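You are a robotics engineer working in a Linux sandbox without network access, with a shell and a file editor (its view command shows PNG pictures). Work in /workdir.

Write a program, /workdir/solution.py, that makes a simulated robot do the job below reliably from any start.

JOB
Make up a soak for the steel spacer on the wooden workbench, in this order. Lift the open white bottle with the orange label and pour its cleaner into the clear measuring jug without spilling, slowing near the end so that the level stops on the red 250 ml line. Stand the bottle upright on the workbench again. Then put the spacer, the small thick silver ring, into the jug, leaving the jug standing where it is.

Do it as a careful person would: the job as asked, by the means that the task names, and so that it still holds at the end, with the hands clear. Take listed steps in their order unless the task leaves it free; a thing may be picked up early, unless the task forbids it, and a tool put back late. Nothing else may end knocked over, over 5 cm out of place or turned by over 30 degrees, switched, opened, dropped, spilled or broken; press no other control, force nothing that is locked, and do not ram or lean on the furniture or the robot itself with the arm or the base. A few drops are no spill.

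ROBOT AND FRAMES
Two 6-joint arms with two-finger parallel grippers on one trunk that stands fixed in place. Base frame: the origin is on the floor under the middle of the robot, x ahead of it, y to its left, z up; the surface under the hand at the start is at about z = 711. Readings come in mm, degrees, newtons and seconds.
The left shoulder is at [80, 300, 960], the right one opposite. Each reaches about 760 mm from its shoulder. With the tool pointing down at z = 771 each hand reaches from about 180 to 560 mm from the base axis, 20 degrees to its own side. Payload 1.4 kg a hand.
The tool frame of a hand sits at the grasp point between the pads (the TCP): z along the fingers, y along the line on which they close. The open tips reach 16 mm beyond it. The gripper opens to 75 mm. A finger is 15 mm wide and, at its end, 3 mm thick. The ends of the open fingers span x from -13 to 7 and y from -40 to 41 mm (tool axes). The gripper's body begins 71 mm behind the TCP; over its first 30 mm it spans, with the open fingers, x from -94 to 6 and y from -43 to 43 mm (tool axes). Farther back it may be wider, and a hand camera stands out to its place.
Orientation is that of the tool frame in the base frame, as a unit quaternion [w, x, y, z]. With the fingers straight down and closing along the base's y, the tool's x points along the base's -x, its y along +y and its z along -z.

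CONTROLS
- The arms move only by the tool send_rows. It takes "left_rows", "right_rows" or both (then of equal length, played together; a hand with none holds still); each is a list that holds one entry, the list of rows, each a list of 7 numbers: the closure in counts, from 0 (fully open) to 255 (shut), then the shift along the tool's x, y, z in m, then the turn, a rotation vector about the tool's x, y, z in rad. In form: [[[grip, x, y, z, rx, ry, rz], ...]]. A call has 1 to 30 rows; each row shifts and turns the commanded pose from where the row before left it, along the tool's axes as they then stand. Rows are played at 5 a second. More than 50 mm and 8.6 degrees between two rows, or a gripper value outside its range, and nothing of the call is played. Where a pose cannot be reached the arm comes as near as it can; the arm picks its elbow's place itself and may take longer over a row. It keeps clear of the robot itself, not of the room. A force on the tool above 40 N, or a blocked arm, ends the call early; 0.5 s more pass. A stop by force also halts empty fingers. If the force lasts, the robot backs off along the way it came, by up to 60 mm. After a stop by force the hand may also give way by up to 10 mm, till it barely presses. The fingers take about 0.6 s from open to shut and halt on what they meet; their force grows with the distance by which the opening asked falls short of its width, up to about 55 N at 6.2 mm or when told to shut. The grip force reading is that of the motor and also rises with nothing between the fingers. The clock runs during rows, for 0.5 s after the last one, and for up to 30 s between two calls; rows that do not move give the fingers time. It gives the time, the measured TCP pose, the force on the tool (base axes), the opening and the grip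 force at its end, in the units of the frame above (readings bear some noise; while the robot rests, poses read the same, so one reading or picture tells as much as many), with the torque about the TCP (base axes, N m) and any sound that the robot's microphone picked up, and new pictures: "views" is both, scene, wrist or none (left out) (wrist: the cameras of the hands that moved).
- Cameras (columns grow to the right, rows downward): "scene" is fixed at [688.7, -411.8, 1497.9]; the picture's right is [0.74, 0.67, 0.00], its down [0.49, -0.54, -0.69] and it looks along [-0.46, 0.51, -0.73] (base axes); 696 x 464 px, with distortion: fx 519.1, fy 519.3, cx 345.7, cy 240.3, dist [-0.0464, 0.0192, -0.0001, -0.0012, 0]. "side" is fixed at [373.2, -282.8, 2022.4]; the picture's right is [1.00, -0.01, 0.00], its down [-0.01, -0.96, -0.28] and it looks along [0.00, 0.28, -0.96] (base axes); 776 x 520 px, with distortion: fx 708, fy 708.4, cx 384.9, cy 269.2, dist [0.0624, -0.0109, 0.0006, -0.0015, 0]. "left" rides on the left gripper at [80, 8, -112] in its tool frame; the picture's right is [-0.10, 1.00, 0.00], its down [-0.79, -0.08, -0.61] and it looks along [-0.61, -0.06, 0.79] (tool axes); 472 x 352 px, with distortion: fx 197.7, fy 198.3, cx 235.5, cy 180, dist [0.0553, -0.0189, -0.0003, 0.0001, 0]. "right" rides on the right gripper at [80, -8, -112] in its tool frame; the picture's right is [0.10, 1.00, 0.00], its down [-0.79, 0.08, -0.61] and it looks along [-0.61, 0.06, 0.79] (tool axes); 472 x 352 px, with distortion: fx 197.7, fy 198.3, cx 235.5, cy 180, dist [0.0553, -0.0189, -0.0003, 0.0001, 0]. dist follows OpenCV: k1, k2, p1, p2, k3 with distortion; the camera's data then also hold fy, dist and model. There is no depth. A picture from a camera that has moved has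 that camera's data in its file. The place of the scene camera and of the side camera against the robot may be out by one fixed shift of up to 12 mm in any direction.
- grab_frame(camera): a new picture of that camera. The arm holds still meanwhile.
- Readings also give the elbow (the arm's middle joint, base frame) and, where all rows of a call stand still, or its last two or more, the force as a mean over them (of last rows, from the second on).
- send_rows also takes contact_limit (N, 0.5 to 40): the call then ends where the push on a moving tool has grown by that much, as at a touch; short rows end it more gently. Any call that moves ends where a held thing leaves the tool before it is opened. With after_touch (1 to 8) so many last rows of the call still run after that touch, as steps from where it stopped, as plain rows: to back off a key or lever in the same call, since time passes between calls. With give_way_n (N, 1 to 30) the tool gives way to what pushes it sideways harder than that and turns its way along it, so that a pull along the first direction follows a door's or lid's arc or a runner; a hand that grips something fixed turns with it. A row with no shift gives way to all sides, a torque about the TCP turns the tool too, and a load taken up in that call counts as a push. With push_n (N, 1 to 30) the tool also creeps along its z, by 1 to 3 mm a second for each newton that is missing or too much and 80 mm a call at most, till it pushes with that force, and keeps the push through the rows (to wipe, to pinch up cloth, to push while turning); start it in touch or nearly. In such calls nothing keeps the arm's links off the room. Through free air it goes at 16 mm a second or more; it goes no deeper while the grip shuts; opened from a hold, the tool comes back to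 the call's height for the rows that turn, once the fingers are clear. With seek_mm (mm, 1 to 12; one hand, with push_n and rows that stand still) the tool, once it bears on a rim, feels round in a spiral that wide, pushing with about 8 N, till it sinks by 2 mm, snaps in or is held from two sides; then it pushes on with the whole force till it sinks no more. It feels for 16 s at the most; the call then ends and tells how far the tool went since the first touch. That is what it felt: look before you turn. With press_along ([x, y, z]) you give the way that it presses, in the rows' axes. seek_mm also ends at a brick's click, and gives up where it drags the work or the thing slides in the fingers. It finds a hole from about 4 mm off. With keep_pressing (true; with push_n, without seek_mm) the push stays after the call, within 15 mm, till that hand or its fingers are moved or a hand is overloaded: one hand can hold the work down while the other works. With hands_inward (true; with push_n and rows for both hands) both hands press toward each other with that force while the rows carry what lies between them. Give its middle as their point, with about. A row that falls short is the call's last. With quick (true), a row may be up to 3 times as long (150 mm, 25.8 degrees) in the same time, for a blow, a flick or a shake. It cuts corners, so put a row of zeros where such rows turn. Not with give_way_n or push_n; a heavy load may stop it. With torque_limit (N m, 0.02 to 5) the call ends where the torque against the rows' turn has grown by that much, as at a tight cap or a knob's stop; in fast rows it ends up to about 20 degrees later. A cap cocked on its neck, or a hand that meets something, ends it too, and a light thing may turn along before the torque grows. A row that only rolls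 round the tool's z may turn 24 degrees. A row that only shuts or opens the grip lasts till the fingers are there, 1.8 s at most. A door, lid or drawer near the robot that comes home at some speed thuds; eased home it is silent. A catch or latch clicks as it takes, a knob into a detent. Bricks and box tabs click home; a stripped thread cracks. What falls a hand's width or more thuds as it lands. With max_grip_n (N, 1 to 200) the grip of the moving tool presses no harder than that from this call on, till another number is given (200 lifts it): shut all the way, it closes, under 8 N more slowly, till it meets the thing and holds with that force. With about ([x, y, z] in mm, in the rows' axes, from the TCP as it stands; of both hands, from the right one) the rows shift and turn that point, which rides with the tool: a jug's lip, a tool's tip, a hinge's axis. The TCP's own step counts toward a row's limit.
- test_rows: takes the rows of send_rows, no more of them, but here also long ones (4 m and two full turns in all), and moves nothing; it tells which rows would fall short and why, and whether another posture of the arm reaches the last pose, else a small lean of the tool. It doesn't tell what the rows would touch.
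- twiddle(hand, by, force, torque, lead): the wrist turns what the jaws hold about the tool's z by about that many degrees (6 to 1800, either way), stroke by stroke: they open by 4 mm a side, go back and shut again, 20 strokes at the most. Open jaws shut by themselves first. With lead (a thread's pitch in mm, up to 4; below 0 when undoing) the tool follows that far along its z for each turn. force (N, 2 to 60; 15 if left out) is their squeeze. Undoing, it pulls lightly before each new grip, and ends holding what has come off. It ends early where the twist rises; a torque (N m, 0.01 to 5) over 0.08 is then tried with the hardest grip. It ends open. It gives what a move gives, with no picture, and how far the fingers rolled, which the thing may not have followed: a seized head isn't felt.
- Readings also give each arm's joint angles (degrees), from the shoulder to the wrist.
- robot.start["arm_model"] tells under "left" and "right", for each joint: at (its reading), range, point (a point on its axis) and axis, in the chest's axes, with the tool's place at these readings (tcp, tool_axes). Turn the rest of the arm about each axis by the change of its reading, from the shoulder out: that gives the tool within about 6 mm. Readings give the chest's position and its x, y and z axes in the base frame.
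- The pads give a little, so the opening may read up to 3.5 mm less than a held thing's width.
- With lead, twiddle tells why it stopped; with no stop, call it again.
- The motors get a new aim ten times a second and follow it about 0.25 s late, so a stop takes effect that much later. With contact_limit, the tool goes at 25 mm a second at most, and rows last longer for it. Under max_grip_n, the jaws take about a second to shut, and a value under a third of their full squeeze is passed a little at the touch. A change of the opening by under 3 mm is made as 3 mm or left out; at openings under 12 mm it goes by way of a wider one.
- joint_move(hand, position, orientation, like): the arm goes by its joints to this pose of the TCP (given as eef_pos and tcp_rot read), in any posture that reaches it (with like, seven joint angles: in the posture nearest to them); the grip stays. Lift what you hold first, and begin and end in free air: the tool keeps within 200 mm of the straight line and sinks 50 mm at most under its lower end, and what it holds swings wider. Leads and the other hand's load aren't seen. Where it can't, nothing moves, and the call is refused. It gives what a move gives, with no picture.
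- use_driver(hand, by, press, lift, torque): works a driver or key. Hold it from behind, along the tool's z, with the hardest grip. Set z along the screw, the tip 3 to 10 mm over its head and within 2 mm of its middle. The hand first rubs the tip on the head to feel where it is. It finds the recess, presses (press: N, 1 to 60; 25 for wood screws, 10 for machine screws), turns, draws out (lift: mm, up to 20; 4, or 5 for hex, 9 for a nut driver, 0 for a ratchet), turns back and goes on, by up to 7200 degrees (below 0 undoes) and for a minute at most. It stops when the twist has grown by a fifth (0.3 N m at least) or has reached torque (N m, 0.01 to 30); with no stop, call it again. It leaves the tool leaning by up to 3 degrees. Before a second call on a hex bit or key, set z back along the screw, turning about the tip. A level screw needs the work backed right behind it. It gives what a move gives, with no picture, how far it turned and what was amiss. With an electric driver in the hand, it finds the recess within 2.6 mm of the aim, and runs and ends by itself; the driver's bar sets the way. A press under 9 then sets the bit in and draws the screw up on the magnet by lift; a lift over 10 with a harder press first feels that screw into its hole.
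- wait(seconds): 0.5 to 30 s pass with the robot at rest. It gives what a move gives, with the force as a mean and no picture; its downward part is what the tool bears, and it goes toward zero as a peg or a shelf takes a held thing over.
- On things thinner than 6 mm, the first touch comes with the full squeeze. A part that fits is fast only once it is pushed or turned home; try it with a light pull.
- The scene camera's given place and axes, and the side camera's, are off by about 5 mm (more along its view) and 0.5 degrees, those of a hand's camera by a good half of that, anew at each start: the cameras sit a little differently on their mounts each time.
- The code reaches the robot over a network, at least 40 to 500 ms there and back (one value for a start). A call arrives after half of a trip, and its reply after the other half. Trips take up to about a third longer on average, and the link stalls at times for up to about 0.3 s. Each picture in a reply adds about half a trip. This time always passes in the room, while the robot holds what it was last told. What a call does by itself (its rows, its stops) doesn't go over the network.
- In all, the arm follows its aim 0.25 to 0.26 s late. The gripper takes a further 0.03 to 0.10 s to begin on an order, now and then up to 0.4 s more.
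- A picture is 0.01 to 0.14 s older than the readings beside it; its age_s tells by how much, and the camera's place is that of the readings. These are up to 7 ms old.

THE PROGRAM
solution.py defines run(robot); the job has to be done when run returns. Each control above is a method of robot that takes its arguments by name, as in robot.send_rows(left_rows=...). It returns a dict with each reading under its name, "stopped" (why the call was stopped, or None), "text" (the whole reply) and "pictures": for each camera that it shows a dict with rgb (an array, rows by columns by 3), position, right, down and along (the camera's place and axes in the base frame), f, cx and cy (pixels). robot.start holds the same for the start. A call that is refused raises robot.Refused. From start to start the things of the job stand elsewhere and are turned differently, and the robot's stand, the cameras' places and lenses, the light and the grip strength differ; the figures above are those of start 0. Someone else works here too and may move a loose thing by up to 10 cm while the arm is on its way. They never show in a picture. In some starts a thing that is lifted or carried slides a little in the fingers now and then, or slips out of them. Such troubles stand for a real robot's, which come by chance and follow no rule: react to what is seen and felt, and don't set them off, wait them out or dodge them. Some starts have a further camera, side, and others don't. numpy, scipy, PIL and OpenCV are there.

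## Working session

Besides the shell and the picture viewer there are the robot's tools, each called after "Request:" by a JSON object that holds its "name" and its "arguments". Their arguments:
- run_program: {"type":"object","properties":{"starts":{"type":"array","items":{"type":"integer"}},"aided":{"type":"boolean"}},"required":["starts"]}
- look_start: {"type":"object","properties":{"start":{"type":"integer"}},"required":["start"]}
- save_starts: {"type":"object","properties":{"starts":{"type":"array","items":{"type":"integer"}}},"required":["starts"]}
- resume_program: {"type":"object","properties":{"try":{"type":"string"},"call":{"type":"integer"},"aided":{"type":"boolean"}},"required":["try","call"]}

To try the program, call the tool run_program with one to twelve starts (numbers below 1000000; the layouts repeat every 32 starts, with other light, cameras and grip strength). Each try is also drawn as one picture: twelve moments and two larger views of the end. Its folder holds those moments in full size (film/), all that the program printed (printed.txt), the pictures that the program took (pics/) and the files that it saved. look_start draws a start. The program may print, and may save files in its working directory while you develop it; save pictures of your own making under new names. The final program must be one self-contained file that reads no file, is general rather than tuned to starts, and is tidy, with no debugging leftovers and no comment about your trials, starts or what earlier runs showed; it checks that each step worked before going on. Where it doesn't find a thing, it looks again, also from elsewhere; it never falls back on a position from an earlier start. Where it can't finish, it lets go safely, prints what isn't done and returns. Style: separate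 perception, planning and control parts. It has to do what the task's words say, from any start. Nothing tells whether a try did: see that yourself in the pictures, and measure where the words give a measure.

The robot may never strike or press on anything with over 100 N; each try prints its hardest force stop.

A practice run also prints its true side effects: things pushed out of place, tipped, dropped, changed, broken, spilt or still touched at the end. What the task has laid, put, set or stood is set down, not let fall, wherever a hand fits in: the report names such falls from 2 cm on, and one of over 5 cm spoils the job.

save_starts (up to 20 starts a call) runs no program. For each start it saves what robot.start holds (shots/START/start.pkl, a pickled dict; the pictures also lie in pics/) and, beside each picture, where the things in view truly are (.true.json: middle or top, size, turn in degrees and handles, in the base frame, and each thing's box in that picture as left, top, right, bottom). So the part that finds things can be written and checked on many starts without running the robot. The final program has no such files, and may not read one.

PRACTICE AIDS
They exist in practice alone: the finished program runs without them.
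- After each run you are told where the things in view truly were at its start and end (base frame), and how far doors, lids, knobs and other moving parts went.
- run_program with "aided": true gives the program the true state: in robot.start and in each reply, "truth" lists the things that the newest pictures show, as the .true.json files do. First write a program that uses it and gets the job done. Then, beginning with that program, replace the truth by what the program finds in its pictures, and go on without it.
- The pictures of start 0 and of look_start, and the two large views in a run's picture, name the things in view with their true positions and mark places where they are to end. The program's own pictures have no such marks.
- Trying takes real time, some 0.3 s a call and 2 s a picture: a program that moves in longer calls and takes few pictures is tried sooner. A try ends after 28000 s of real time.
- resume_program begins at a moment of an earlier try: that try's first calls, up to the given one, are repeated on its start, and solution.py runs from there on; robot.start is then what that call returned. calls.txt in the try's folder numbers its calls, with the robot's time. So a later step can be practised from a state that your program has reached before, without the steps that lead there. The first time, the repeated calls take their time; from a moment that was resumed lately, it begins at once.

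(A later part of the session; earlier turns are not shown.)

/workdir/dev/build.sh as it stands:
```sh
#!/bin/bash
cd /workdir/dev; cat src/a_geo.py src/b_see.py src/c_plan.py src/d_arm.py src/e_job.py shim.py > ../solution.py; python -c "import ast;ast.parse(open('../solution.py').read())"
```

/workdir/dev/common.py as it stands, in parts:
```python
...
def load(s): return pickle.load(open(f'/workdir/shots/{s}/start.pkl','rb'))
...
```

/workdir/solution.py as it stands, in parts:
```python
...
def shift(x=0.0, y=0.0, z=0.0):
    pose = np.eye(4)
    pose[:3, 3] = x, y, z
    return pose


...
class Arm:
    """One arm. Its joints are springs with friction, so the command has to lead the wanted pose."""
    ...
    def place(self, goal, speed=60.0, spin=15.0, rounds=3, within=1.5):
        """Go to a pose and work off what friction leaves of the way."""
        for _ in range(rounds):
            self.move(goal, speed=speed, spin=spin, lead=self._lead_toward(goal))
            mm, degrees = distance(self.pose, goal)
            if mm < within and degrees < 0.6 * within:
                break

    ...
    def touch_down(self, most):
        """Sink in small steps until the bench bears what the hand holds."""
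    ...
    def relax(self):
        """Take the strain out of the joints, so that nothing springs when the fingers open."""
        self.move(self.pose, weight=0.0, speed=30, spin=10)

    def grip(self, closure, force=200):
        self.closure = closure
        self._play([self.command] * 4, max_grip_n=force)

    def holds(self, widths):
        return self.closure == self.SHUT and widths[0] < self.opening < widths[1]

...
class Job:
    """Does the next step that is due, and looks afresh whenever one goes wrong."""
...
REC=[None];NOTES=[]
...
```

```bash
cd /workdir/dev; sed -n 400,782p src/b_see.py
```

```text
                for z, out in ((0, -1), (self.TOP, 1))]
        bore = self.BORE.ring(eye, self.TOP * (eye[2] > 0), "tread", int(16 * detail), "tread")
        return Edges(*rims, bore, self.flanks(eye, "tread", 4 / detail)).moved(self.ROLLED)

    def patches(self, eye):
        core = Loft([11, 30], [7, 7]).surface(np.array([[17], [24], [30]]), np.arange(0, 360, 45)).reshape(-1, 3)
        return [(self.surface(0, np.arange(0, 360, 30)) * 2.5, lambda c: ramp(woodiness(c).mean(1), 0.3, 0.9)),
                (core, lambda c: ramp(ramp(c[..., WARM], 0.4, 0.25).mean(1), 0.1, 0.45))]


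class Fingers:
    """The fingers' outline as their own camera sees it, in the plane x = 3 of the tool frame."""
    Z = [19.0, 12, 5, -5, -10, -20, -30, -45, -65]
    OUTER = [3.8, 5.6, 6.8, 8.9, 10.5, 14.5, 18.9, 25.3, 29]
    INNER = [1.5, -0.7, -2.7, -4.8, -5.6, -7.2, -8.8, -11.1, -15]

    def __init__(self, opening):
        self.half = opening / 2

    def side(self, widths, z, sign):
        return np.stack([3 + 0 * z, sign * (self.half + np.interp(-z, -np.array(self.Z), widths)), z], -1)

    def edges(self, eye, detail=1.0):
        parts = []
        for sign in (-1, 1):
            for widths, z, out in ((self.OUTER, np.arange(14, -42, -2.0), 1), (self.INNER, np.arange(14, 3, -2.0), -1)):
                tangents = self.side(widths, z + 1, sign) - self.side(widths, z - 1, sign)
                parts.append((self.side(widths, z, sign), tangents, [0, out * sign, 0], "dark"))
            parts.append((np.tile([3, sign * (self.half + 2.6), 19.5], (4, 1)), [0, 1, 0], [0, 0, 1], "dark"))
        return Edges(*parts)

    def blocks(self):
        z = np.array(self.Z)
        fingers = [np.r_[self.side(self.OUTER, z, sign), self.side(self.INNER, z, sign) - [0, 2 * sign, 0]]
                   for sign in (-1, 1)]
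        return fingers + [np.array([[3, y, z] for y in (-70, 70) for z in (-58, -110)])]


BOTTLE, JUG, SPACER, ROLLED_SPACER = Bottle(), Jug(), Spacer(), RolledSpacer()


def best_of(results):
    """The best of pairs of a result and its quality."""
    return max(results, key=lambda result: result[1])


def peaks(places, scores, count, apart):
    """The best places that lie apart from each other."""
    found = []
    for _ in range(count):
        found.append(places[scores.argmax()])
        scores = scores * (norm(places - found[-1], axis=1) >= apart)
    return found


def fit(pictures, shape, seen_at, sigma, reaches, start=None):
    """Fit the parameters of seen_at(x, picture), the shape's pose in each camera's frame, to the pictures.

    sigma is each parameter's prior spread about zero. Gives the parameters and the share of the edges found.
    """
    sigma = np.array(sigma, float)
    x = np.zeros(len(sigma)) if start is None else np.array(start, float)
    for reach in reaches:
        edges = [shape.edges(inv(seen_at(x, p))[:3, 3]) for p in pictures]
        hits = [p.find_edges(e, seen_at(x, p), reach) for p, e in zip(pictures, edges)]
        found, normals, strength, in_view = (np.concatenate(part) for part in zip(*hits))

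        def misses(x):
            pixels = np.concatenate([p.project(apply(seen_at(x, p), e.points)) for p, e in zip(pictures, edges)])
            return ((pixels - found) * normals).sum(-1)

        spread = max(0.3 * reach, 0.7)
        miss = misses(x)
        slopes = np.stack([(misses(x + 0.01 * step) - miss) / 0.01 for step in np.eye(len(x))], 1)
        change = np.zeros(len(x))
        for _ in range(5):
            weights = strength / (1 + ((miss + slopes @ change) / spread) ** 2) ** 2 / spread ** 2
            change = -np.linalg.solve(slopes.T @ (slopes * weights[:, None]) + np.diag(sigma ** -2),
                                      slopes.T @ (weights * miss) + x / sigma ** 2)
        x = x + change
    return x, float((strength * (abs(misses(x)) < 1.2)).sum() / max(in_view.sum(), 0.5 * len(in_view), 1))


def match_patches(picture, shape, seen, moves):
    """How well the colours in and round the shape suit it, after each move (camera's frame) from `seen`."""
    score = np.ones(len(moves))
    for points, test in shape.patches(inv(seen)[:3, 3]):
        colours = picture.nearest(picture.project(apply_each(moves @ seen, points)))
        score *= test(colours) * ramp(colours[..., CLEAR].mean(1), 0.1, 0.5)
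    return score


def match_edges(picture, shape, seen, moves):
    """How well the picture shows the shape's edges, after each move (camera's frame) from `seen`."""
    edges = shape.edges(inv(seen)[:3, 3], 0.45)
    gap = max(1.8, 3 * picture.focal[0] / seen[2, 3]) * picture.outline(edges, seen)[1]
    pixels = picture.project(apply_each(moves @ seen, edges.points))
    inner, outer = picture.nearest(pixels - gap), picture.nearest(pixels + gap)
    clear = inner[..., CLEAR] * outer[..., CLEAR]
    logs, weights = [], []
    for kind, rows in edges.kinds():
        contrast, suits = EDGE_KINDS[kind]
        i, o = inner[:, rows], outer[:, rows]
        logs.append(np.log(0.03 + np.where(clear[:, rows], contrast(i, o) * suits(i, o), 0.1).mean(1)))
        weights.append(np.sqrt(rows.sum()))
    return np.exp(np.average(logs, 0, weights))


class BenchSearch:
    """Scores a shape at every place of the bench that the arms can reach."""
    CORNER, STEP, CELL, CELLS = np.array([250.0, -480.0]), 5.0, 16, (5, 12)
    SURE, LIKELY = 1.7, 1.35

    @classmethod
    def scores(cls, picture, shape):
        """The best score at each place, and the yaw that gives it."""
        yaws = np.arange(0, 1 if shape.ROUND else 360, 30)
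        score, yaw_at = np.zeros((2, *cls.CELLS, cls.CELL ** 2))
        offsets = cls.STEP * (np.indices((cls.CELL,) * 2).reshape(2, -1).T - cls.CELL // 2)
        moves = shift_each(offsets @ picture.pose[:2, :3])
        for cell in np.ndindex(cls.CELLS):
            seen = inv(picture.pose) @ shift(*cls.CORNER + cls.STEP * cls.CELL * (np.array(cell) + 0.5), BENCH)
            colours = match_patches(picture, shape, seen, moves) * (seen[2, 3] > 100)
            likely = colours > 0.25
            if likely.any():
                edges = np.array([match_edges(picture, shape, seen @ turn(z=yaw), moves[likely]) for yaw in yaws])
                score[cell][likely] = colours[likely] * edges.max(0)
                yaw_at[cell][likely] = yaws[edges.argmax(0)]
        return [a.reshape(*cls.CELLS, cls.CELL, cls.CELL).swapaxes(1, 2).reshape(cls.CELLS[0] * cls.CELL, -1)
                for a in (score, yaw_at)]

    @classmethod
    def best(cls, pictures, shape, maps=None):
        """The pose that the pictures' score maps agree on, its score and how many times it outdoes the next."""
        maps = maps or [cls.scores(picture, shape) for picture in pictures]
        slack = [5 if picture.fixed else 19 for picture in pictures]
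        spread = [cv2.dilate(score, np.ones((size, size))) * (1 if picture.fixed else 0.6)
                  for picture, size, (score, _) in zip(pictures, slack, maps)]
        total = sum(a ** 2 for a in spread)
        places = cls.CORNER + cls.STEP * np.moveaxis(np.indices(total.shape), 0, -1)
        peak = np.unravel_index(cv2.blur(total, (3, 3)).argmax(), total.shape)
        away = norm(places - places[peak], axis=-1)
        finds = []
        for picture, size, (score, yaw_at) in zip(pictures, slack, maps):
            index = np.unravel_index((score * (away < 4 * size + 5)).argmax(), score.shape)
            if score[index] > 0.2 and away[index] < 4 * size + 5:
                pose, quality = refine_on_bench(picture, shape, shift(*places[index], BENCH) @ turn(z=yaw_at[index]))
                finds.append((quality ** 2 * (1 if picture.fixed else 0.1), pose))
        if not finds:
            return None, 0.0, 0.0
        weights = np.array([weight for weight, _ in finds]) + 1e-6
        pose = finds[weights.argmax()][1].copy()
        pose[:2, 3] = np.average([found[:2, 3] for _, found in finds], 0, weights)
        noise = 0.04 * sum(picture.fixed for picture in pictures)
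        return pose, total[peak], total[peak] / max(noise, total[away > 90].max())


def refine_on_bench(picture, shape, guess):
    """The place and yaw of a thing that stands on the bench near the guess."""
    def stands_at(x):
        return shift(x[0], x[1]) @ guess @ turn(z=x[2])

    def seen_at(x, picture):
        return inv(picture.pose @ twist(np.r_[0, 0, x[3], x[4:7]])) @ stands_at(x)

    sigma = [15, 15, 0.01 if shape.ROUND else 20, 6] + ([0.01, 0.01, 0.5] if picture.fixed else [1, 1, 2])
    x, quality = best_of(fit([picture], variant, seen_at, sigma, (4, 3, 2, 2), [0, 0, angle, 0, 0, 0, 0])
                         for variant in shape.variants() for angle in ((0,) if shape.ROUND else (-15, 15)))
    return stands_at(x), quality


def locate(picture, shape, guess, mm, degrees):
    """A thing's pose as a hand camera sees it, which may be off the guess by about so many mm and degrees.

    The pose holds in the frame of that arm's readings, so their errors drop out when the hand is sent there.
    """
    seen = inv(picture.pose) @ guess
    tall = shape.TOP > 50
    sweep = 2.5 * degrees + np.degrees(2 * mm / norm(seen[:3, 3] + seen[:3, 2] * shape.TOP / 2))
    angles = np.linspace(-sweep, sweep, 2 * int(sweep / 0.9) + 1)
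    rolls = (-1.2 * degrees, 0, 1.2 * degrees) if tall and degrees > 2 else (0,)
    turns = np.stack(np.meshgrid(angles, angles, rolls), -1).reshape(-1, 3)
    scores = np.max([match_edges(picture, variant, seen, turn_each(turns)) for variant in shape.variants()], 0)
    starts = peaks(turns, scores * np.exp(-0.3 * (turns ** 2).sum(1) / sweep ** 2), 3, 2)

    def seen_at(x, picture):
        return turn(*x[:3]) @ seen @ shift(*x[3:6]) @ turn(z=x[6])

    sigma = [degrees] * 3 + [mm, mm, min(mm, 6), 0.01 if shape.ROUND else 2 * degrees]
    reaches = (6, 5, 4, 3, 2, 2) if tall else (4, 3, 3, 2)
    x, quality = best_of(fit([picture], variant, seen_at, sigma, reaches, np.r_[start, 0, 0, 0, 0])
                         for start in starts for variant in shape.variants())
    return picture.pose @ seen_at(x, picture), quality


def locate_bottle(picture, shape, guess, mm, degrees):
    """As locate; but upright flanks leave the height in doubt, so several are tried and the labels help to choose."""
    def value(found):
        pose, quality = found
        labels = max(variant.label_match(picture, pose) for variant in shape.variants())
        return quality + 0.4 * labels - 0.05 * ((pose[2, 3] - BENCH) / 25) ** 2

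    return max((locate(picture, shape, shift(z=up) @ guess, mm, degrees) for up in (0, -12, 12, -26, 26)), key=value)


def bared(before, after, points):
    """The share of a thing, given by points, that has become bare wood between two pictures of a camera at rest."""
    then, now = (abs(cv2.blur(p.maps[..., WARM], (3, 3)) - 0.5) for p in (before, after))
    patch = before.patch(points)
    clear = cv2.erode(before.maps[..., CLEAR] * after.maps[..., CLEAR], np.ones((7, 7))) > 0
    covered = patch & clear & (then > 0.1)
    wood = (then - now > 0.08) & (now < 0.12) & (after.maps[..., GREEN] > 0.3)
    return float(without_specks(wood & covered).sum() / max(covered.sum(), 0.4 * patch.sum(), 150))


def drift(before, after, points, reach=14):
    """By how many pixels the patch round these points has shifted between two pictures, and how alike it is there."""
    rows, columns = np.nonzero(before.patch(points, margin=5))
    then, now = (cv2.blur(np.clip(p.maps[..., WARM], -0.1, 0.9), (3, 3)) for p in (before, after))
    steps = np.indices((reach + 1,) * 2).reshape(2, -1).T * 2 - reach
    then = then[rows, columns]
    now = np.pad(now, reach, "edge")[rows + reach + steps[:, :1], columns + reach + steps[:, 1:]]
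    likeness = unit(now - now.mean(1, keepdims=True)) @ unit(then - then.mean())
    return float(norm(steps[likeness.argmax()])), float(likeness.max())


def sunk_ring(picture, jug):
    """How clearly a ring of the spacer's size shines through the liquid in the jug."""
    offsets = 2.0 * (np.indices((41, 41)).reshape(2, -1).T - 20)
    centres = np.pad(offsets[norm(offsets, axis=1) < 41], ((0, 0), (0, 1)))[:, None] + [0, 0, Pool.FLOOR + Spacer.TOP]
    circle = Loft([0, 1], [1, 1]).surface(0, np.arange(0, 360, 20))
    colours = [picture.between(picture.project(apply(inv(picture.pose) @ jug, centres + radius * circle)))
               for radius in (2, 12, 23)]
    bore, ring, around = (c[..., BLUE] - c[..., RED] for c in colours)
    return float(np.minimum(np.percentile(ring - around, 25, axis=1), 2 * (ring - bore).mean(1)).max())


class SpacerTrail:
    """Follows the spacer by what has changed since the fixed cameras' pictures in which it was found."""

    def __init__(self, pictures, jug, spacer):
        self.first, self.points = pictures, apply(spacer, SPACER.hull())
        self.rings = [sunk_ring(picture, jug) for picture in pictures]

    def news(self, pictures):
        return [picture.news(first, self.points) for picture, first in zip(pictures, self.first)]

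    def in_jug(self, pictures, jug):
        note("ring", *[sunk_ring(picture, jug) for picture in pictures])
        return any(sunk_ring(picture, jug) > max(ring + 0.05, 0.1) for picture, ring in zip(pictures, self.rings))

    def on_bench(self, pictures, jug):
        """The shape in which it shows on the bench, if it does."""
        news = self.news(pictures)
        finds = {shape: BenchSearch.best(news, shape) for shape in (SPACER, ROLLED_SPACER)}
        shape = max(finds, key=lambda shape: finds[shape][1])
        pose, _, lead = finds[shape]
        return shape if lead > BenchSearch.SURE and norm((pose - jug)[:2, 3]) > 68 else None


def calibrate_mount(pictures, tools, opening):
    """How a hand camera truly sits on its mount, from the fingers that it sees."""
    mounts = {picture: inv(picture.pose) @ tool for picture, tool in zip(pictures, tools)}
    x, quality = best_of(fit(pictures, Fingers(opening), lambda x, p: inv(twist(x)) @ mounts[p],
                             [3, 3, 3, 0.3, 0.3, 0.3], (7, 5, 3, 2, 2), [side, 0, 0, 0, 0, 0]) for side in (-3, 0, 3))
    return twist(x if quality > 0.25 else np.zeros(6))


def locate_held(pictures, guess):
    """The carried bottle's pose as the fixed cameras see it."""
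    shifts = 4.0 * (np.indices((11, 11, 13)).reshape(3, -1).T - [5, 5, 7])
    scores = np.zeros(len(shifts))
    for picture in pictures:
        moves, seen = shift_each(shifts @ picture.pose[:3, :3]), inv(picture.pose) @ guess
        scores += np.max([match_edges(picture, variant, seen, moves) for variant in BOTTLE.variants()], 0)
    starts = peaks(shifts, scores * np.exp(-0.5 * (norm(shifts, axis=1) / 30) ** 2), 4, 10)
    middle = apply(guess, np.array([0, 0, BOTTLE.TOP / 2]))

    def lies_at(x):
        return shift(*middle) @ twist(x) @ shift(*-middle) @ guess

    x, quality = best_of(fit(pictures, variant, lambda x, p: inv(p.pose) @ lies_at(x), [5, 5, 7, 2.2, 2.2, 2.2],
                             (7, 5, 4, 3, 2, 2), np.r_[start, 0, 0, 0])
                         for start in starts for variant in BOTTLE.variants())
    return lies_at(x), quality


def locate_in_hand(pictures, tool, as_taken):
    """The bottle's pose in the tool frame, even if it has slid or swung in the fingers; None where it is not seen."""
    (pose, quality), slid = (locate_held(pictures, tool @ as_taken @ shift(z=-slide)) for slide in (0, 35))
    if slid[1] > quality + 0.05:
        pose, quality = slid
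    if quality < 0.4:
        swung = best_of(locate_held(pictures, tool @ turn(y=swing) @ as_taken) for swing in (-10, 10, -20, 20, -30, 30))
        if swung[1] > max(quality + 0.12, 0.4):
            pose, quality = swung
    note("held", pose, quality, tool @ as_taken, [p.pose for p in pictures])
    return inv(tool) @ pose if quality > 0.22 else None


class Gauge:
    """Reads how much the jug holds, from a hand camera that rests beside it.

    A puddle is told by its spread. A pool is fitted whole, which also gives the jug's exact place. Near the line
    only its surface counts, with the jug where the running pool had it: the floor's edge is vague in a calm pool.
    """
    LEAST_MATCH, FULL_PUDDLE, PLACED_BY = 0.33, 32.0, 195.0

    def __init__(self, picture, jug, shape):
        self.first, self.jug, self.pool, self.first_puddle = picture, jug, shape.pool, shape.puddle
        self.places = []

    def _disc(self, radius):
        return apply(self.jug, Loft([0, 10], [radius, radius]).surface(Pool.FLOOR, np.arange(0, 360, 10)))

    def _seen(self, picture, place):
        return turn(*place[:3]) @ inv(picture.pose) @ self.jug @ shift(*place[3:6])

    def wet_share(self, picture):
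        """How much of the jug's floor has been wetted since the first picture."""
        now, first = picture.maps, self.first.maps
        darker_or_blue = (now[..., RED] < 0.85 * first[..., RED]) | (now[..., WARM] < -0.05)
        wet = (now[..., WARM] < np.minimum(first[..., WARM] - 0.12, 0.06)) & darker_or_blue
        floor, about_floor = (self.first.patch(self._disc(radius)) for radius in (Pool.RADIUS, 75))
        return without_specks(wet)[about_floor].sum() / floor.sum()

    def jug_moved(self, picture):
        if self.pool or self.wet_share(picture) > 0.02:
            return bared(self.first, picture, self._disc(35)) > 0.25
        pixels, likeness = drift(self.first, picture, apply(self.jug, JUG.hull(10)))
        note("drift", pixels, likeness)
        return pixels > 9 or likeness < 0.6

    def _fit_pool(self, picture, place, level):
        for reaches in ((5, 3), (2, 2)):
            def seen_at(x, picture):
                stretch = np.diag([1, 1, 1 + x[6] / (level - Pool.FLOOR), 1])
                return self._seen(picture, x) @ shift(z=Pool.FLOOR) @ stretch @ shift(z=-Pool.FLOOR)

            x, quality = fit([picture], Pool(level), seen_at, [3, 3, 3, 15, 15, 8, 5], reaches, np.r_[place, 0])
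            place, level = x[:6], max(level + x[6], Pool.FLOOR + 2)
        return (place, level), quality

    def _fit_surface(self, picture, level):
        seen = self._seen(picture, np.mean(self.places, 0))
        return level + fit([picture], Surface(level), lambda x, _: seen @ shift(z=x[0]), [5], (3, 2, 2))[0][0]

    def _guesses(self, picture):
        """Rough places and levels that may suit the pool."""
        angles = np.linspace(-7, 7, 19)
        turns = np.stack(np.meshgrid(angles, angles, [0]), -1).reshape(-1, 3)
        seen, guesses = inv(picture.pose) @ self.jug, []
        for away in (-20, 0, 20):
            offset = away * unit(seen[:3, 3]) @ seen[:3, :3]
            for level in range(8, 50 if self.pool else 24, 4):
                scores = match_edges(picture, Pool(level), seen @ shift(*offset), turn_each(turns))
                guesses.append((scores.max(), np.r_[turns[scores.argmax()], offset], level))
        return [guess[1:] for guess in sorted(guesses, key=lambda guess: -guess[0])[:3]]

    def _find_pool(self, picture):
        quality = 0.0
        if self.places:
            found, quality = best_of(self._fit_pool(picture, self.places[-1], self.pool.level + rise)
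                                     for rise in (0, 5, 12))
        if quality < self.LEAST_MATCH:
            found, quality = best_of(self._fit_pool(picture, *guess) for guess in self._guesses(picture))
        place, level = found
        note("gauge", inv(picture.pose) @ self.jug, place, level, quality)
        if quality < self.LEAST_MATCH or level < Pool.FLOOR + 4:
            return False
        if Pool(level).volume < self.PLACED_BY or not self.places:
            self.places = self.places[-2:] + [place]
        else:
            level = self._fit_surface(picture, level)
        self.pool = Pool(level)
        return True

    def read(self, picture):
        """The volume in ml, or None where it cannot be told."""
        wet = self.wet_share(picture) + self.first_puddle / self.FULL_PUDDLE
        if (self.pool or wet > 0.5) and self._find_pool(picture):
            return self.pool.volume
        return None if self.pool or wet > 1.2 else self.FULL_PUDDLE * wet
```

```bash
cd /workdir/dev; export OMP_NUM_THREADS=1; sed -i 's/^G\[.Link.\]=FakeLink/Eyes.alarms=None\nG["Link"]=FakeLink/' dry.py; timeout 500 python dry.py 0 8; bash build.sh; echo built
```

```text
built
```

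Request:
{"name": "run_program", "arguments": {"starts": [203,122,30,114], "aided": true}}

```text
start 203: the program ran to its end; ended at 294 s after 235 calls; force stops 0; side effects: none; picture: runs/038_start203/film.png
truly, at the start (base frame, mm): bath cleaner bottle middle [380.0, -233.0, 835.0], turned 38.0 degrees; measuring jug middle [411.0, -41.0, 783.0], turned 106.0 degrees; wooden workbench top [660.0, -87.0, 711.0], turned -90.0 degrees; thick steel spacer middle [390.0, 139.0, 720.0], turned -16.0 degrees; lid middle [500.0, -380.0, 723.0], turned -90.0 degrees; red bar bush middle [610.0, -260.0, 733.0], turned -90.0 degrees; red bar bush middle [620.0, -350.0, 733.0], turned -90.0 degrees; short end link nut middle [665.0, -110.0, 759.0], turned 90.0 degrees; grease tub lid middle [730.0, -430.0, 760.0], turned -90.0 degrees; grease tub middle [730.0, -430.0, 736.0], turned -90.0 degrees; long end link middle [600.0, -56.0, 742.0], turned -90.0 degrees; two-core probe lead middle [668.0, 343.0, 714.0]; red test probe middle [600.0, 503.0, 722.0], turned 90.0 degrees; short end link middle [665.0, -34.0, 742.0], turned 90.0 degrees; parts bath run key middle [789.0, -178.0, 741.0], slid to -0.0 (shut 0.0, open 2.0); long end link nut middle [600.0, 45.0, 759.0], turned -90.0 degrees
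truly, at the end (base frame, mm): bath cleaner bottle middle [395.0, -229.0, 835.0], turned 48.0 degrees; measuring jug middle [411.0, -41.0, 783.0], turned 106.0 degrees; wooden workbench top [660.0, -87.0, 711.0], turned -90.0 degrees; thick steel spacer middle [408.0, -49.0, 724.0], turned -65.0 degrees; lid middle [500.0, -380.0, 723.0], turned -90.0 degrees; vice jaw middle [310.0, -670.0, 781.0], slid to 0.0 (shut 0.0, open 80.0); vice screw bar middle [235.0, -670.0, 757.0], turned to 0.0 degrees (shut 0.0, open 200.0); red bar bush middle [620.0, -350.0, 733.0], turned -90.0 degrees; red test probe middle [600.0, 503.0, 722.0], turned 90.0 degrees; red bar bush middle [610.0, -260.0, 733.0], turned -90.0 degrees
truly, parts that move: parts bath run key slides from 0 (shut) to 2 (open) mm: -0 at the start, -0 to -0 on the way, -0 at the end; vice jaw slides from 0 (shut) to 80 (open) mm: 0 at the start, 0 to 0 on the way, 0 at the end; vice screw bar turns from 0 (shut) to 200 (open) degrees: 0 at the start, 0 to 0 on the way, 0 at the end; test supply power key slides from 0 (shut) to 2 (open) mm: -0 at the start, -0 to -0 on the way, -0 at the end; parts scale tare button slides from 0 (shut) to 2 (open) mm: -0 at the start, -0 to -0 on the way, -0 at the end
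The jug holds 253 ml.

start 122: the program ran to its end; ended at 213 s after 220 calls; force stops 0; side effects: none; picture: runs/038_start122/film.png
truly, at the start (base frame, mm): bath cleaner bottle middle [377.0, -252.0, 835.0], turned 51.0 degrees; measuring jug middle [433.0, -42.0, 783.0], turned -111.0 degrees; wooden workbench top [660.0, -137.0, 711.0], turned -90.0 degrees; thick steel spacer middle [468.0, 196.0, 720.0], turned -156.0 degrees; red bar bush middle [610.0, -310.0, 733.0], turned -90.0 degrees; lid middle [500.0, -430.0, 723.0], turned -90.0 degrees; red bar bush middle [620.0, -400.0, 733.0], turned -90.0 degrees; short end link nut middle [665.0, -160.0, 759.0], turned 90.0 degrees; long end link middle [600.0, -106.0, 742.0], turned -90.0 degrees; red test probe middle [600.0, 453.0, 722.0], turned 90.0 degrees; short end link middle [665.0, -84.0, 742.0], turned 90.0 degrees; grease tub lid middle [730.0, -480.0, 760.0], turned -90.0 degrees; two-core probe lead middle [668.0, 293.0, 714.0]; grease tub middle [730.0, -480.0, 736.0], turned -90.0 degrees; parts bath run key middle [789.0, -228.0, 741.0], slid to -0.0 (shut 0.0, open 2.0); long end link nut middle [600.0, -5.0, 759.0], turned -90.0 degrees
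truly, at the end (base frame, mm): bath cleaner bottle middle [399.0, -240.0, 835.0], turned 47.0 degrees; measuring jug middle [433.0, -42.0, 783.0], turned -111.0 degrees; wooden workbench top [660.0, -137.0, 711.0], turned -90.0 degrees; thick steel spacer middle [429.0, -22.0, 724.0], turned 176.0 degrees; lid middle [500.0, -430.0, 723.0], turned -90.0 degrees; vice jaw middle [310.0, -720.0, 781.0], slid to 0.0 (shut 0.0, open 80.0); vice screw bar middle [235.0, -720.0, 757.0], turned to 0.0 degrees (shut 0.0, open 200.0); red test probe middle [600.0, 453.0, 722.0], turned 90.0 degrees; red bar bush middle [620.0, -400.0, 733.0], turned -90.0 degrees; red bar bush middle [610.0, -310.0, 733.0], turned -90.0 degrees
truly, parts that move: parts bath run key slides from 0 (shut) to 2 (open) mm: -0 at the start, -0 to -0 on the way, -0 at the end; vice jaw slides from 0 (shut) to 80 (open) mm: 0 at the start, 0 to 0 on the way, 0 at the end; test supply power key slides from 0 (shut) to 2 (open) mm: -0 at the start, -0 to -0 on the way, -0 at the end; vice screw bar turns from 0 (shut) to 200 (open) degrees: 0 at the start, 0 to 0 on the way, 0 at the end; parts scale tare button slides from 0 (shut) to 2 (open) mm: -0 at the start, -0 to -0 on the way, -0 at the end
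The jug holds 250 ml.

start 30: the program ran to its end; ended at 417 s after 373 calls; force stops 0; side effects: none; picture: runs/038_start30/film.png
truly, at the start (base frame, mm): bath cleaner bottle middle [400.0, -147.0, 835.0], turned -148.0 degrees; measuring jug middle [495.0, 42.0, 783.0], turned 97.0 degrees; wooden workbench top [710.0, -87.0, 711.0], turned -90.0 degrees; thick steel spacer middle [530.0, 188.0, 720.0], turned 83.0 degrees; lid middle [550.0, -380.0, 723.0], turned -90.0 degrees; red bar bush middle [660.0, -260.0, 733.0], turned -90.0 degrees; red bar bush middle [670.0, -350.0, 733.0], turned -90.0 degrees; red test probe middle [650.0, 503.0, 722.0], turned 90.0 degrees; two-core probe lead middle [718.0, 343.0, 714.0]; long end link nut middle [650.0, 45.0, 759.0], turned -90.0 degrees; vice jaw middle [360.0, -670.0, 781.0], slid to 0.0 (shut 0.0, open 80.0); short end link nut middle [715.0, -110.0, 759.0], turned 90.0 degrees; long end link middle [650.0, -56.0, 742.0], turned -90.0 degrees; vice screw bar middle [285.0, -670.0, 757.0], turned to 0.0 degrees (shut 0.0, open 200.0); grease tub lid middle [780.0, -430.0, 760.0], turned -90.0 degrees; steel parts dish middle [640.0, -620.0, 732.0], turned -90.0 degrees
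truly, at the end (base frame, mm): bath cleaner bottle middle [418.0, -143.0, 835.0], turned -116.0 degrees; measuring jug middle [495.0, 41.0, 783.0], turned 97.0 degrees; wooden workbench top [710.0, -87.0, 711.0], turned -90.0 degrees; thick steel spacer middle [477.0, 38.0, 724.0], turned 143.0 degrees; vice jaw middle [360.0, -670.0, 781.0], slid to 0.0 (shut 0.0, open 80.0); vice screw bar middle [285.0, -670.0, 757.0], turned to 0.0 degrees (shut 0.0, open 200.0); lid middle [550.0, -380.0, 723.0], turned -90.0 degrees
truly, parts that move: vice jaw slides from 0 (shut) to 80 (open) mm: 0 at the start, 0 to 0 on the way, 0 at the end; vice screw bar turns from 0 (shut) to 200 (open) degrees: 0 at the start, 0 to 0 on the way, 0 at the end; parts bath run key slides from 0 (shut) to 2 (open) mm: -0 at the start, -0 to -0 on the way, -0 at the end; parts scale tare button slides from 0 (shut) to 2 (open) mm: -0 at the start, -0 to -0 on the way, -0 at the end; test supply power key slides from 0 (shut) to 2 (open) mm: -0 at the start, -0 to -0 on the way, -0 at the end
Starting the step again: a move ended early (stopped in row 5 (right hand): the held thing left the tool; the commanded pose is now the measured one).
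Starting the step again: a move ended early (stopped in row 5 (right hand): the held thing left the tool; the commanded pose is now the measured one).
The jug holds 246 ml.

start 114: the program ran to its end; ended at 415 s after 371 calls; force stops 0; side effects: none; picture: runs/038_start114/film.png
truly, at the start (base frame, mm): bath cleaner bottle middle [488.0, -232.0, 835.0], turned -33.0 degrees; measuring jug middle [527.0, 47.0, 783.0], turned 78.0 degrees; wooden workbench top [710.0, -87.0, 711.0], turned -90.0 degrees; thick steel spacer middle [589.0, 306.0, 720.0], turned -141.0 degrees; lid middle [550.0, -380.0, 723.0], turned -90.0 degrees; red test probe middle [650.0, 503.0, 722.0], turned 90.0 degrees; two-core probe lead middle [718.0, 343.0, 714.0]; long end link nut middle [650.0, 45.0, 759.0], turned -90.0 degrees; vice jaw middle [360.0, -670.0, 781.0], slid to 0.0 (shut 0.0, open 80.0); red bar bush middle [660.0, -260.0, 733.0], turned -90.0 degrees; vice screw bar middle [285.0, -670.0, 757.0], turned to 0.0 degrees (shut 0.0, open 200.0); red bar bush middle [670.0, -350.0, 733.0], turned -90.0 degrees
truly, at the end (base frame, mm): bath cleaner bottle middle [503.0, -235.0, 835.0], turned 34.0 degrees; measuring jug middle [527.0, 47.0, 783.0], turned 78.0 degrees; wooden workbench top [710.0, -87.0, 711.0], turned -90.0 degrees; thick steel spacer middle [525.0, 31.0, 724.0], turned -170.0 degrees; vice jaw middle [360.0, -670.0, 781.0], slid to 0.0 (shut 0.0, open 80.0); vice screw bar middle [285.0, -670.0, 757.0], turned to 0.0 degrees (shut 0.0, open 200.0); lid middle [550.0, -380.0, 723.0], turned -90.0 degrees
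truly, parts that move: vice jaw slides from 0 (shut) to 80 (open) mm: 0 at the start, 0 to 0 on the way, 0 at the end; vice screw bar turns from 0 (shut) to 200 (open) degrees: 0 at the start, 0 to 0 on the way, 0 at the end; parts bath run key slides from 0 (shut) to 2 (open) mm: -0 at the start, -0 to -0 on the way, -0 at the end; parts scale tare button slides from 0 (shut) to 2 (open) mm: -0 at the start, -0 to -0 on the way, -0 at the end; test supply power key slides from 0 (shut) to 2 (open) mm: -0 at the start, -0 to -0 on the way, -0 at the end
Starting the step again: a move ended early (stopped in row 6 (right hand): the held thing left the tool; the commanded pose is now the measured one).
Starting the step again: the bottle does not seem to sit in the hand as it was taken.
The jug holds 254 ml.
```

```bash
cd /workdir/dev; cat t82.py; python - <<'E'
import pickle,numpy as np
np.set_printoptions(precision=1,suppress=True,linewidth=200)
log,notes=pickle.load(open('/workdir/runs/038_start114/log.pkl','rb'))
for n in notes:
    if n[1] in('trouble','body','neck','weight','down','volume','spacer'): print(n)
    if n[1]=='held':
        ch=np.linalg.inv(n[4])@n[2]
        print(n[0],'held',ch[:3,3],np.degrees(np.arccos(ch[2,2])).round(1),round(n[3],2))
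E
```

```text
from data import *;G=mod('a_geo','b_see','c_plan');globals().update(G)
import os
for run in('023_start114','023_start116'):
    d,log,notes=runlog(run);last=None;print(run,[(n[0],n[1]) for n in notes if n[1] in('body','trouble','volume','weight')][:8])
    for i,(name,kw,r) in enumerate(log):
        if name=='send_rows' and 'right_rows' in kw and kw['right_rows'][0][0][0]==255:
            if last is None or abs(r['right_grip_width']-last)>.7: print('  ',i,r['right_eef_pos'],r['right_grip_width'],r['right_grasp_force'])
            last=r['right_grip_width']
    print('   held',[(n[0],round(n[3],2),round(tilt_of(n[2])),(inv(n[4])@n[2]@shift(z=128))[:3,3].round().tolist()) for n in notes if n[1]=='held'][:8])
print('spacer slips')
sp=[]
for d in sorted(glob.glob('/workdir/runs/0[123]*')):
    if not os.path.exists(d+'/log.pkl') or int(d.split('/')[-1][:3])<15: continue
    log,notes=pickle.load(open(d+'/log.pkl','rb'));sp+=[n[2] for n in notes if n[1]=='spacer']
    for i,(name,kw,r) in enumerate(log):
        if name=='send_rows' and 'left_rows' in kw and r.get('stopped'): print(d.split('/')[-1],i,r['stopped'][11:50],[(round(reading_at(log,k)['left_eef_pos'][2]),reading_at(log,k)['left_grip_width']) for k in range(i-1,i+3)])
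print(sorted(sp))
d,log,notes=runlog('032_start122');print([(n[0],reading_at(log,n[0])['right_eef_pos']) for n in notes if n[1]=='find'])
(22, 'neck', 36.7)
(53, 'body', 59.2)
(73, 'trouble', 'a move ended early (stopped in row 6 (right hand): the held thing left the tool; the commanded pose is now the measured one)')
(74, 'down', np.float64(931.9), np.float64(931.4))
(107, 'body', 59.2)
130 held [-17.3  11.4 -26.9] 5.0 0.65
(130, 'trouble', 'the bottle does not seem to sit in the hand as it was taken')
133 held [-17.4  11.9 -26. ] 5.1 0.65
137 held [-13.8  13.8 -22.6] 5.3 0.63
(141, 'down', np.float64(880.2), np.float64(875.8))
(142, 'down', np.float64(875.8), np.float64(869.1))
(143, 'down', np.float64(869.1), np.float64(864.0))
(144, 'down', np.float64(864.0), np.float64(862.3))
(176, 'body', 59.2)
199 held [-0.5  2.3 -0.4] 2.2 0.6
(199, 'weight', np.float64(6.725701513230495))
203 held [-0.7  8.6  0.1] 3.0 0.49
222 held [-1.7  7.9  0.6] 3.2 0.46
247 held [-2.3 11.1 -0.8] 4.9 0.61
(301, 'volume', np.float64(254.20039742293025))
306 held [-0.   2.   0.3] 2.4 0.46
310 held [3.5 2.9 2.9] 0.2 0.64
(314, 'down', np.float64(854.1), np.float64(848.9))
(315, 'down', np.float64(848.9), np.float64(842.6))
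(316, 'down', np.float64(842.6), np.float64(836.9))
(317, 'down', np.float64(836.9), np.float64(831.1))
(318, 'down', np.float64(831.1), np.float64(831.2))
(349, 'spacer', 33.2)
```

View /workdir/runs/038_start114/film.png

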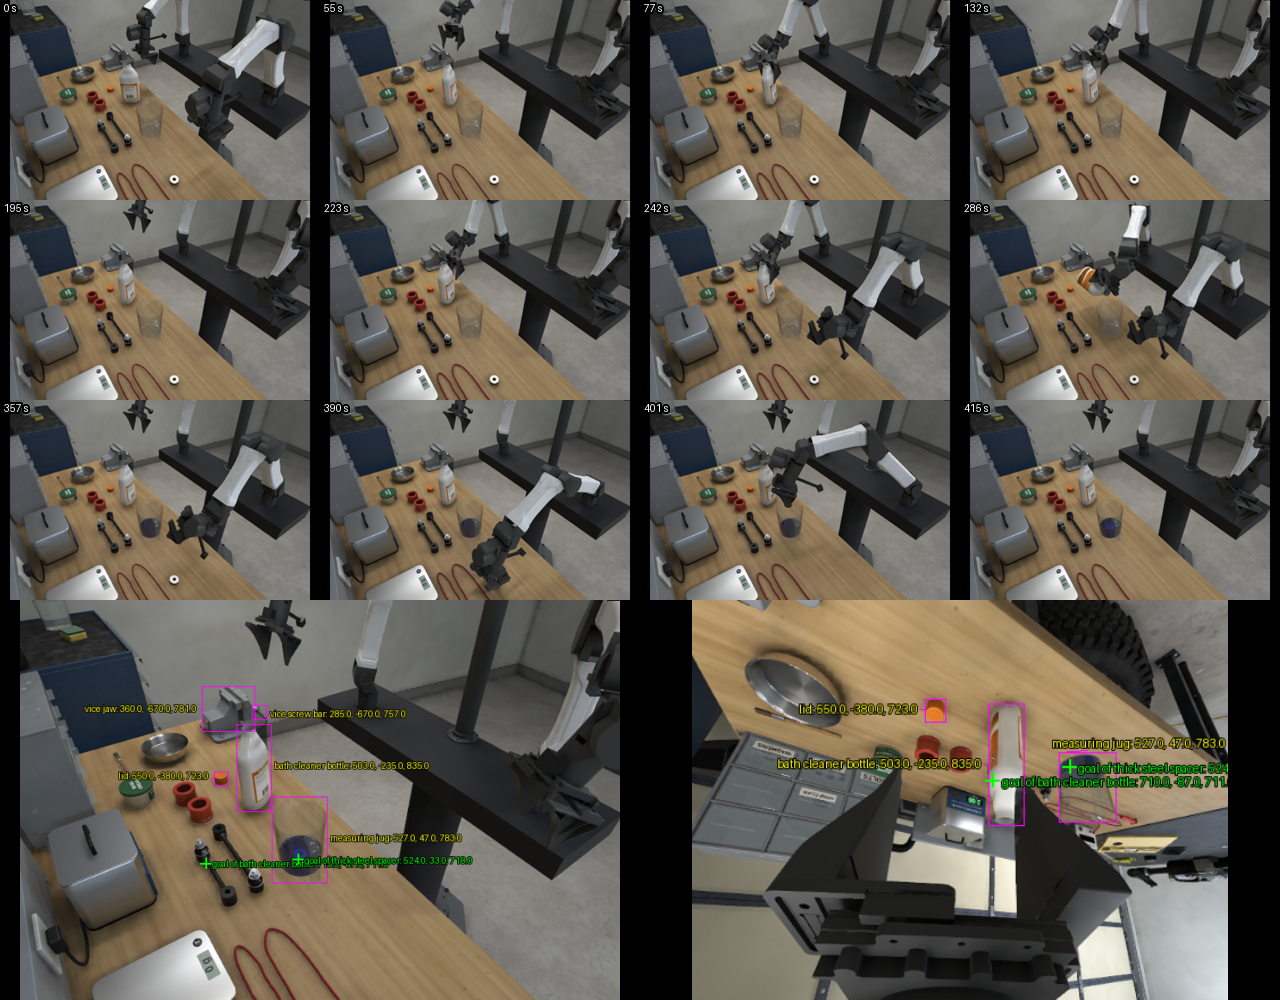

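```bash
cd /workdir/dev; cat > t84.py <<'E'
import pickle,numpy as np,sys,glob
np.set_printoptions(precision=1,suppress=True,linewidth=200)
for d in sum((sorted(glob.glob('/workdir/runs/'+a+'*')) for a in sys.argv[1:]),[]):
    log,notes=pickle.load(open(d+'/log.pkl','rb'));print('==',d);last=None;out=[]
    for i,(name,kw,r) in enumerate(log):
        if 'right_grip_width' in r and name in('send_rows','wait'):
            if last is None or abs(r['right_grip_width']-last)>.7: out.append((i,'open',r['right_grip_width'],round(r['right_eef_pos'][2]),r['right_grasp_force']))
            last=r['right_grip_width']
    for n in notes:
        if n[1] in('trouble','weight','volume','spacer'): out.append((n[0],n[1],n[2] if isinstance(n[2],str) else round(float(n[2]),1)))
        if n[1]=='down': out.append((n[0],'down',round(n[2]),round(n[3])))
        if n[1]=='held':
            ch=np.linalg.inv(n[4])@n[2]
            out.append((n[0],'held',ch[:3,3].round().tolist(),float(np.degrees(np.arccos(ch[2,2])).round(1)),round(n[3],2)))
    for o in sorted(out,key=lambda o:o[0]): print('  ',*o)
E
python t84.py 038_start203 038_start30 038_start122; python t84.py 038_start114 | head -24; grep -n "left the tool" /workdir/runs/034_start203/* 2>/dev/null | head; cat /workdir/runs/034_start203/printed.txt; sed -n 1,5p /workdir/runs/034_start203/calls.txt
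```

```text
== /workdir/runs/038_start203
   1 open 75.1 1022 0.1
   21 open 36.2 947 21.1
   22 open 34.2 948 22.2
   24 open 50.2 948 0.0
   26 open 75.1 1019 0.0
   52 open 59.7 842 57.3
   73 held [-1.0, 0.0, -6.0] 1.1 0.55
   73 weight 4.8
   77 held [-3.0, -5.0, -7.0] 2.8 0.53
   81 held [-3.0, -3.0, -6.0] 2.8 0.52
   100 held [2.0, -5.0, -3.0] 2.2 0.54
   125 held [4.0, -7.0, 1.0] 2.0 0.65
   169 volume 253.2
   174 held [7.0, -3.0, -7.0] 1.1 0.54
   177 held [5.0, -1.0, -7.0] 1.2 0.58
   180 down 862 857
   181 down 857 851
   182 down 851 849
   183 down 849 849
   185 open 75.1 849 0.1
   214 spacer 33.1
== /workdir/runs/038_start30
   1 open 75.0 1020 0.0
   20 open 39.1 937 21.0
   21 open 37.7 940 21.9
   23 open 53.7 940 0.0
   25 open 74.6 1020 0.2
   49 open 59.2 842 57.4
   69 open 41.0 912 58.2
   70 trouble a move ended early (stopped in row 5 (right hand): the held thing left the tool; the commanded pose is now the measured one)
   71 down 912 912
   73 open 57.0 898 0.4
   75 open 75.0 1018 0.2
   106 open 58.8 838 57.8
   126 open 43.7 908 58.1
   127 open 42.2 907 51.3
   127 trouble a move ended early (stopped in row 5 (right hand): the held thing left the tool; the commanded pose is now the measured one)
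   128 down 907 907
   130 open 58.1 888 0.2
   132 open 75.0 1014 0.0
   152 open 37.9 939 22.6
   153 open 34.9 942 23.1
   155 open 50.8 940 0.0
   157 open 74.8 1020 0.1
   185 open 58.8 839 58.1
   208 held [1.0, 1.0, -1.0] 0.2 0.41
   208 weight 7.3
   212 held [0.0, 2.0, -1.0] 0.6 0.6
   231 held [1.0, 2.0, -0.0] 0.7 0.63
   256 held [0.0, 1.0, 1.0] 0.6 0.55
   304 volume 245.8
   309 held [5.0, 1.0, -8.0] 0.4 0.47
   313 held [5.0, -1.0, -8.0] 0.8 0.48
   316 down 872 864
   317 down 864 858
   318 down 858 853
   319 down 853 847
   320 down 847 848
   322 open 74.6 847 0.1
   351 spacer 33.0
== /workdir/runs/038_start122
   1 open 74.9 1021 0.1
   32 open 59.7 836 54.6
   54 held [-5.0, 6.0, 2.0] 3.0 0.44
   54 weight 5.6
   58 held [4.0, 9.0, -7.0] 2.5 0.5
   77 held [3.0, 6.0, -6.0] 1.7 0.5
   102 held [2.0, 7.0, 2.0] 3.2 0.5
   105 held [2.0, 7.0, 4.0] 3.1 0.49
   157 volume 249.6
   162 held [11.0, -1.0, 10.0] 3.0 0.51
   165 held [6.0, 0.0, -2.0] 2.3 0.44
   168 held [3.0, -1.0, 3.0] 1.4 0.5
   171 down 855 854
   173 open 74.9 854 0.1
   198 spacer 33.5
== /workdir/runs/038_start114
   1 open 75.0 1021 0.1
   22 open 36.7 935 21.9
   25 open 52.1 938 0.2
   27 open 75.0 1020 0.0
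   53 open 59.2 833 56.6
   72 open 30.8 932 56.3
   73 trouble a move ended early (stopped in row 6 (right hand): the held thing left the tool; the commanded pose is now the measured one)
   74 down 932 931
   76 open 46.9 916 0.0
   78 open 74.8 1011 0.1
   107 open 59.2 832 56.5
   130 held [-17.0, 11.0, -27.0] 5.0 0.65
   130 trouble the bottle does not seem to sit in the hand as it was taken
   133 held [-17.0, 12.0, -26.0] 5.1 0.65
   137 held [-14.0, 14.0, -23.0] 5.3 0.63
   141 down 880 876
   142 down 876 869
   143 down 869 864
   144 down 864 862
   146 open 74.4 862 0.2
   176 open 59.2 832 57.0
   199 held [-1.0, 2.0, -0.0] 2.2 0.6
   199 weight 6.7
Starting the step again: the bottle does not seem to sit in the hand as it was taken.
Starting the step again: the bottle is nowhere to be seen.
Starting the step again: the bottle is nowhere to be seen.
Starting the step again: the bottle is nowhere to be seen.
Starting the step again: the bottle is nowhere to be seen.
Starting the step again: the bottle is nowhere to be seen.
Starting the step again: the bottle is nowhere to be seen.
Starting the step again: the bottle is nowhere to be seen.
Starting the step again: the bottle is nowhere to be seen.
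Starting the step again: the bottle is nowhere to be seen.
Starting the step again: the bottle is nowhere to be seen.
Starting the step again: the bottle is nowhere to be seen.
Starting the step again: the bottle is nowhere to be seen.
Starting the step again: the bottle is nowhere to be seen.
Starting the step again: the bottle is nowhere to be seen.
Not done: pour the cleaner up to the 250 ml line; stand the bottle on the bench; put the spacer into the jug.
1 3.6 s send_rows
2 6.8 s send_rows
3 7.1 s grab_frame
4 7.7 s grab_frame
5 8.5 s grab_frame
```

Request:
{"name": "run_program", "arguments": {"starts": [203]}}

```text
start 203: the program ran to its end; ended at 328 s after 256 calls; force stops 0; side effects: none; picture: runs/039_start203/film.png
truly, at the start (base frame, mm): bath cleaner bottle middle [380.0, -233.0, 835.0], turned 38.0 degrees; measuring jug middle [411.0, -41.0, 783.0], turned 106.0 degrees; wooden workbench top [660.0, -87.0, 711.0], turned -90.0 degrees; thick steel spacer middle [390.0, 139.0, 720.0], turned -16.0 degrees; lid middle [500.0, -380.0, 723.0], turned -90.0 degrees; red bar bush middle [610.0, -260.0, 733.0], turned -90.0 degrees; red bar bush middle [620.0, -350.0, 733.0], turned -90.0 degrees; short end link nut middle [665.0, -110.0, 759.0], turned 90.0 degrees; grease tub lid middle [730.0, -430.0, 760.0], turned -90.0 degrees; grease tub middle [730.0, -430.0, 736.0], turned -90.0 degrees; long end link middle [600.0, -56.0, 742.0], turned -90.0 degrees; two-core probe lead middle [668.0, 343.0, 714.0]; red test probe middle [600.0, 503.0, 722.0], turned 90.0 degrees; short end link middle [665.0, -34.0, 742.0], turned 90.0 degrees; parts bath run key middle [789.0, -178.0, 741.0], slid to -0.0 (shut 0.0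, open 2.0); long end link nut middle [600.0, 45.0, 759.0], turned -90.0 degrees
truly, at the end (base frame, mm): bath cleaner bottle middle [391.0, -231.0, 835.0], turned 56.0 degrees; measuring jug middle [411.0, -41.0, 783.0], turned 106.0 degrees; wooden workbench top [660.0, -87.0, 711.0], turned -90.0 degrees; thick steel spacer middle [419.0, -55.0, 724.0], turned -44.0 degrees; vice jaw middle [310.0, -670.0, 781.0], slid to 0.0 (shut 0.0, open 80.0); lid middle [500.0, -380.0, 723.0], turned -90.0 degrees; vice screw bar middle [235.0, -670.0, 757.0], turned to 0.0 degrees (shut 0.0, open 200.0); red test probe middle [600.0, 503.0, 722.0], turned 90.0 degrees; red bar bush middle [620.0, -350.0, 733.0], turned -90.0 degrees; red bar bush middle [610.0, -260.0, 733.0], turned -90.0 degrees
truly, parts that move: parts bath run key slides from 0 (shut) to 2 (open) mm: -0 at the start, -0 to -0 on the way, -0 at the end; vice jaw slides from 0 (shut) to 80 (open) mm: 0 at the start, 0 to 0 on the way, 0 at the end; vice screw bar turns from 0 (shut) to 200 (open) degrees: 0 at the start, 0 to 0 on the way, 0 at the end; test supply power key slides from 0 (shut) to 2 (open) mm: -0 at the start, -0 to -0 on the way, -0 at the end; parts scale tare button slides from 0 (shut) to 2 (open) mm: -0 at the start, -0 to -0 on the way, -0 at the end
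The jug holds 248 ml.
Starting the step again: a move ended early (stopped in row 1 (left hand): the held thing left the tool; the commanded pose is now the measured one).
```

```bash
cd /workdir/dev; cat > x_slide.py <<'E'

# ---- staged slide after the lift ----
_move=Arm.move;STATE={'n':0}
def _staged(s,*goals,**kw):
    _move(s,*goals,**kw)
    if s.side=='right' and kw.get('speed')==60 and 'lead' not in kw and s.holds((54,66)) and s.weight>3 and STATE['n']<len(SLIDES):
        d=SLIDES[STATE['n']];STATE['n']+=1
        top,w=s.goal,s.weight
        h=REC[0].robot_job.held;low=shift(z=8)@h.stand@inv(h.in_hand)
        _move(s,low,speed=50);s.touch_down(60);s.relax();s.grip(0)
        s.place(shift(z=d)@h.stand@inv(h.in_hand));s.grip(s.SHUT)
        _move(s,shift(z=8)@s.goal,weight=w,speed=15);_move(s,top,speed=50)
        print('staged slide',d,'opening',s.opening,'bottle',[t for t in (s.link.robot.grab_frame(camera='scene').get('truth') or []) if 'bottle' in t['name']][0].get('middle'))
Arm.move=_staged
_init=Job.__init__
def _i(s,r): _init(s,r);r.robot_job=s
Job.__init__=_i
E
bash build.sh; cat x_slide.py >> ../solution.py; echo "SLIDES=(55,38,18)" >> ../solution.py
```

```text
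(no output)
```

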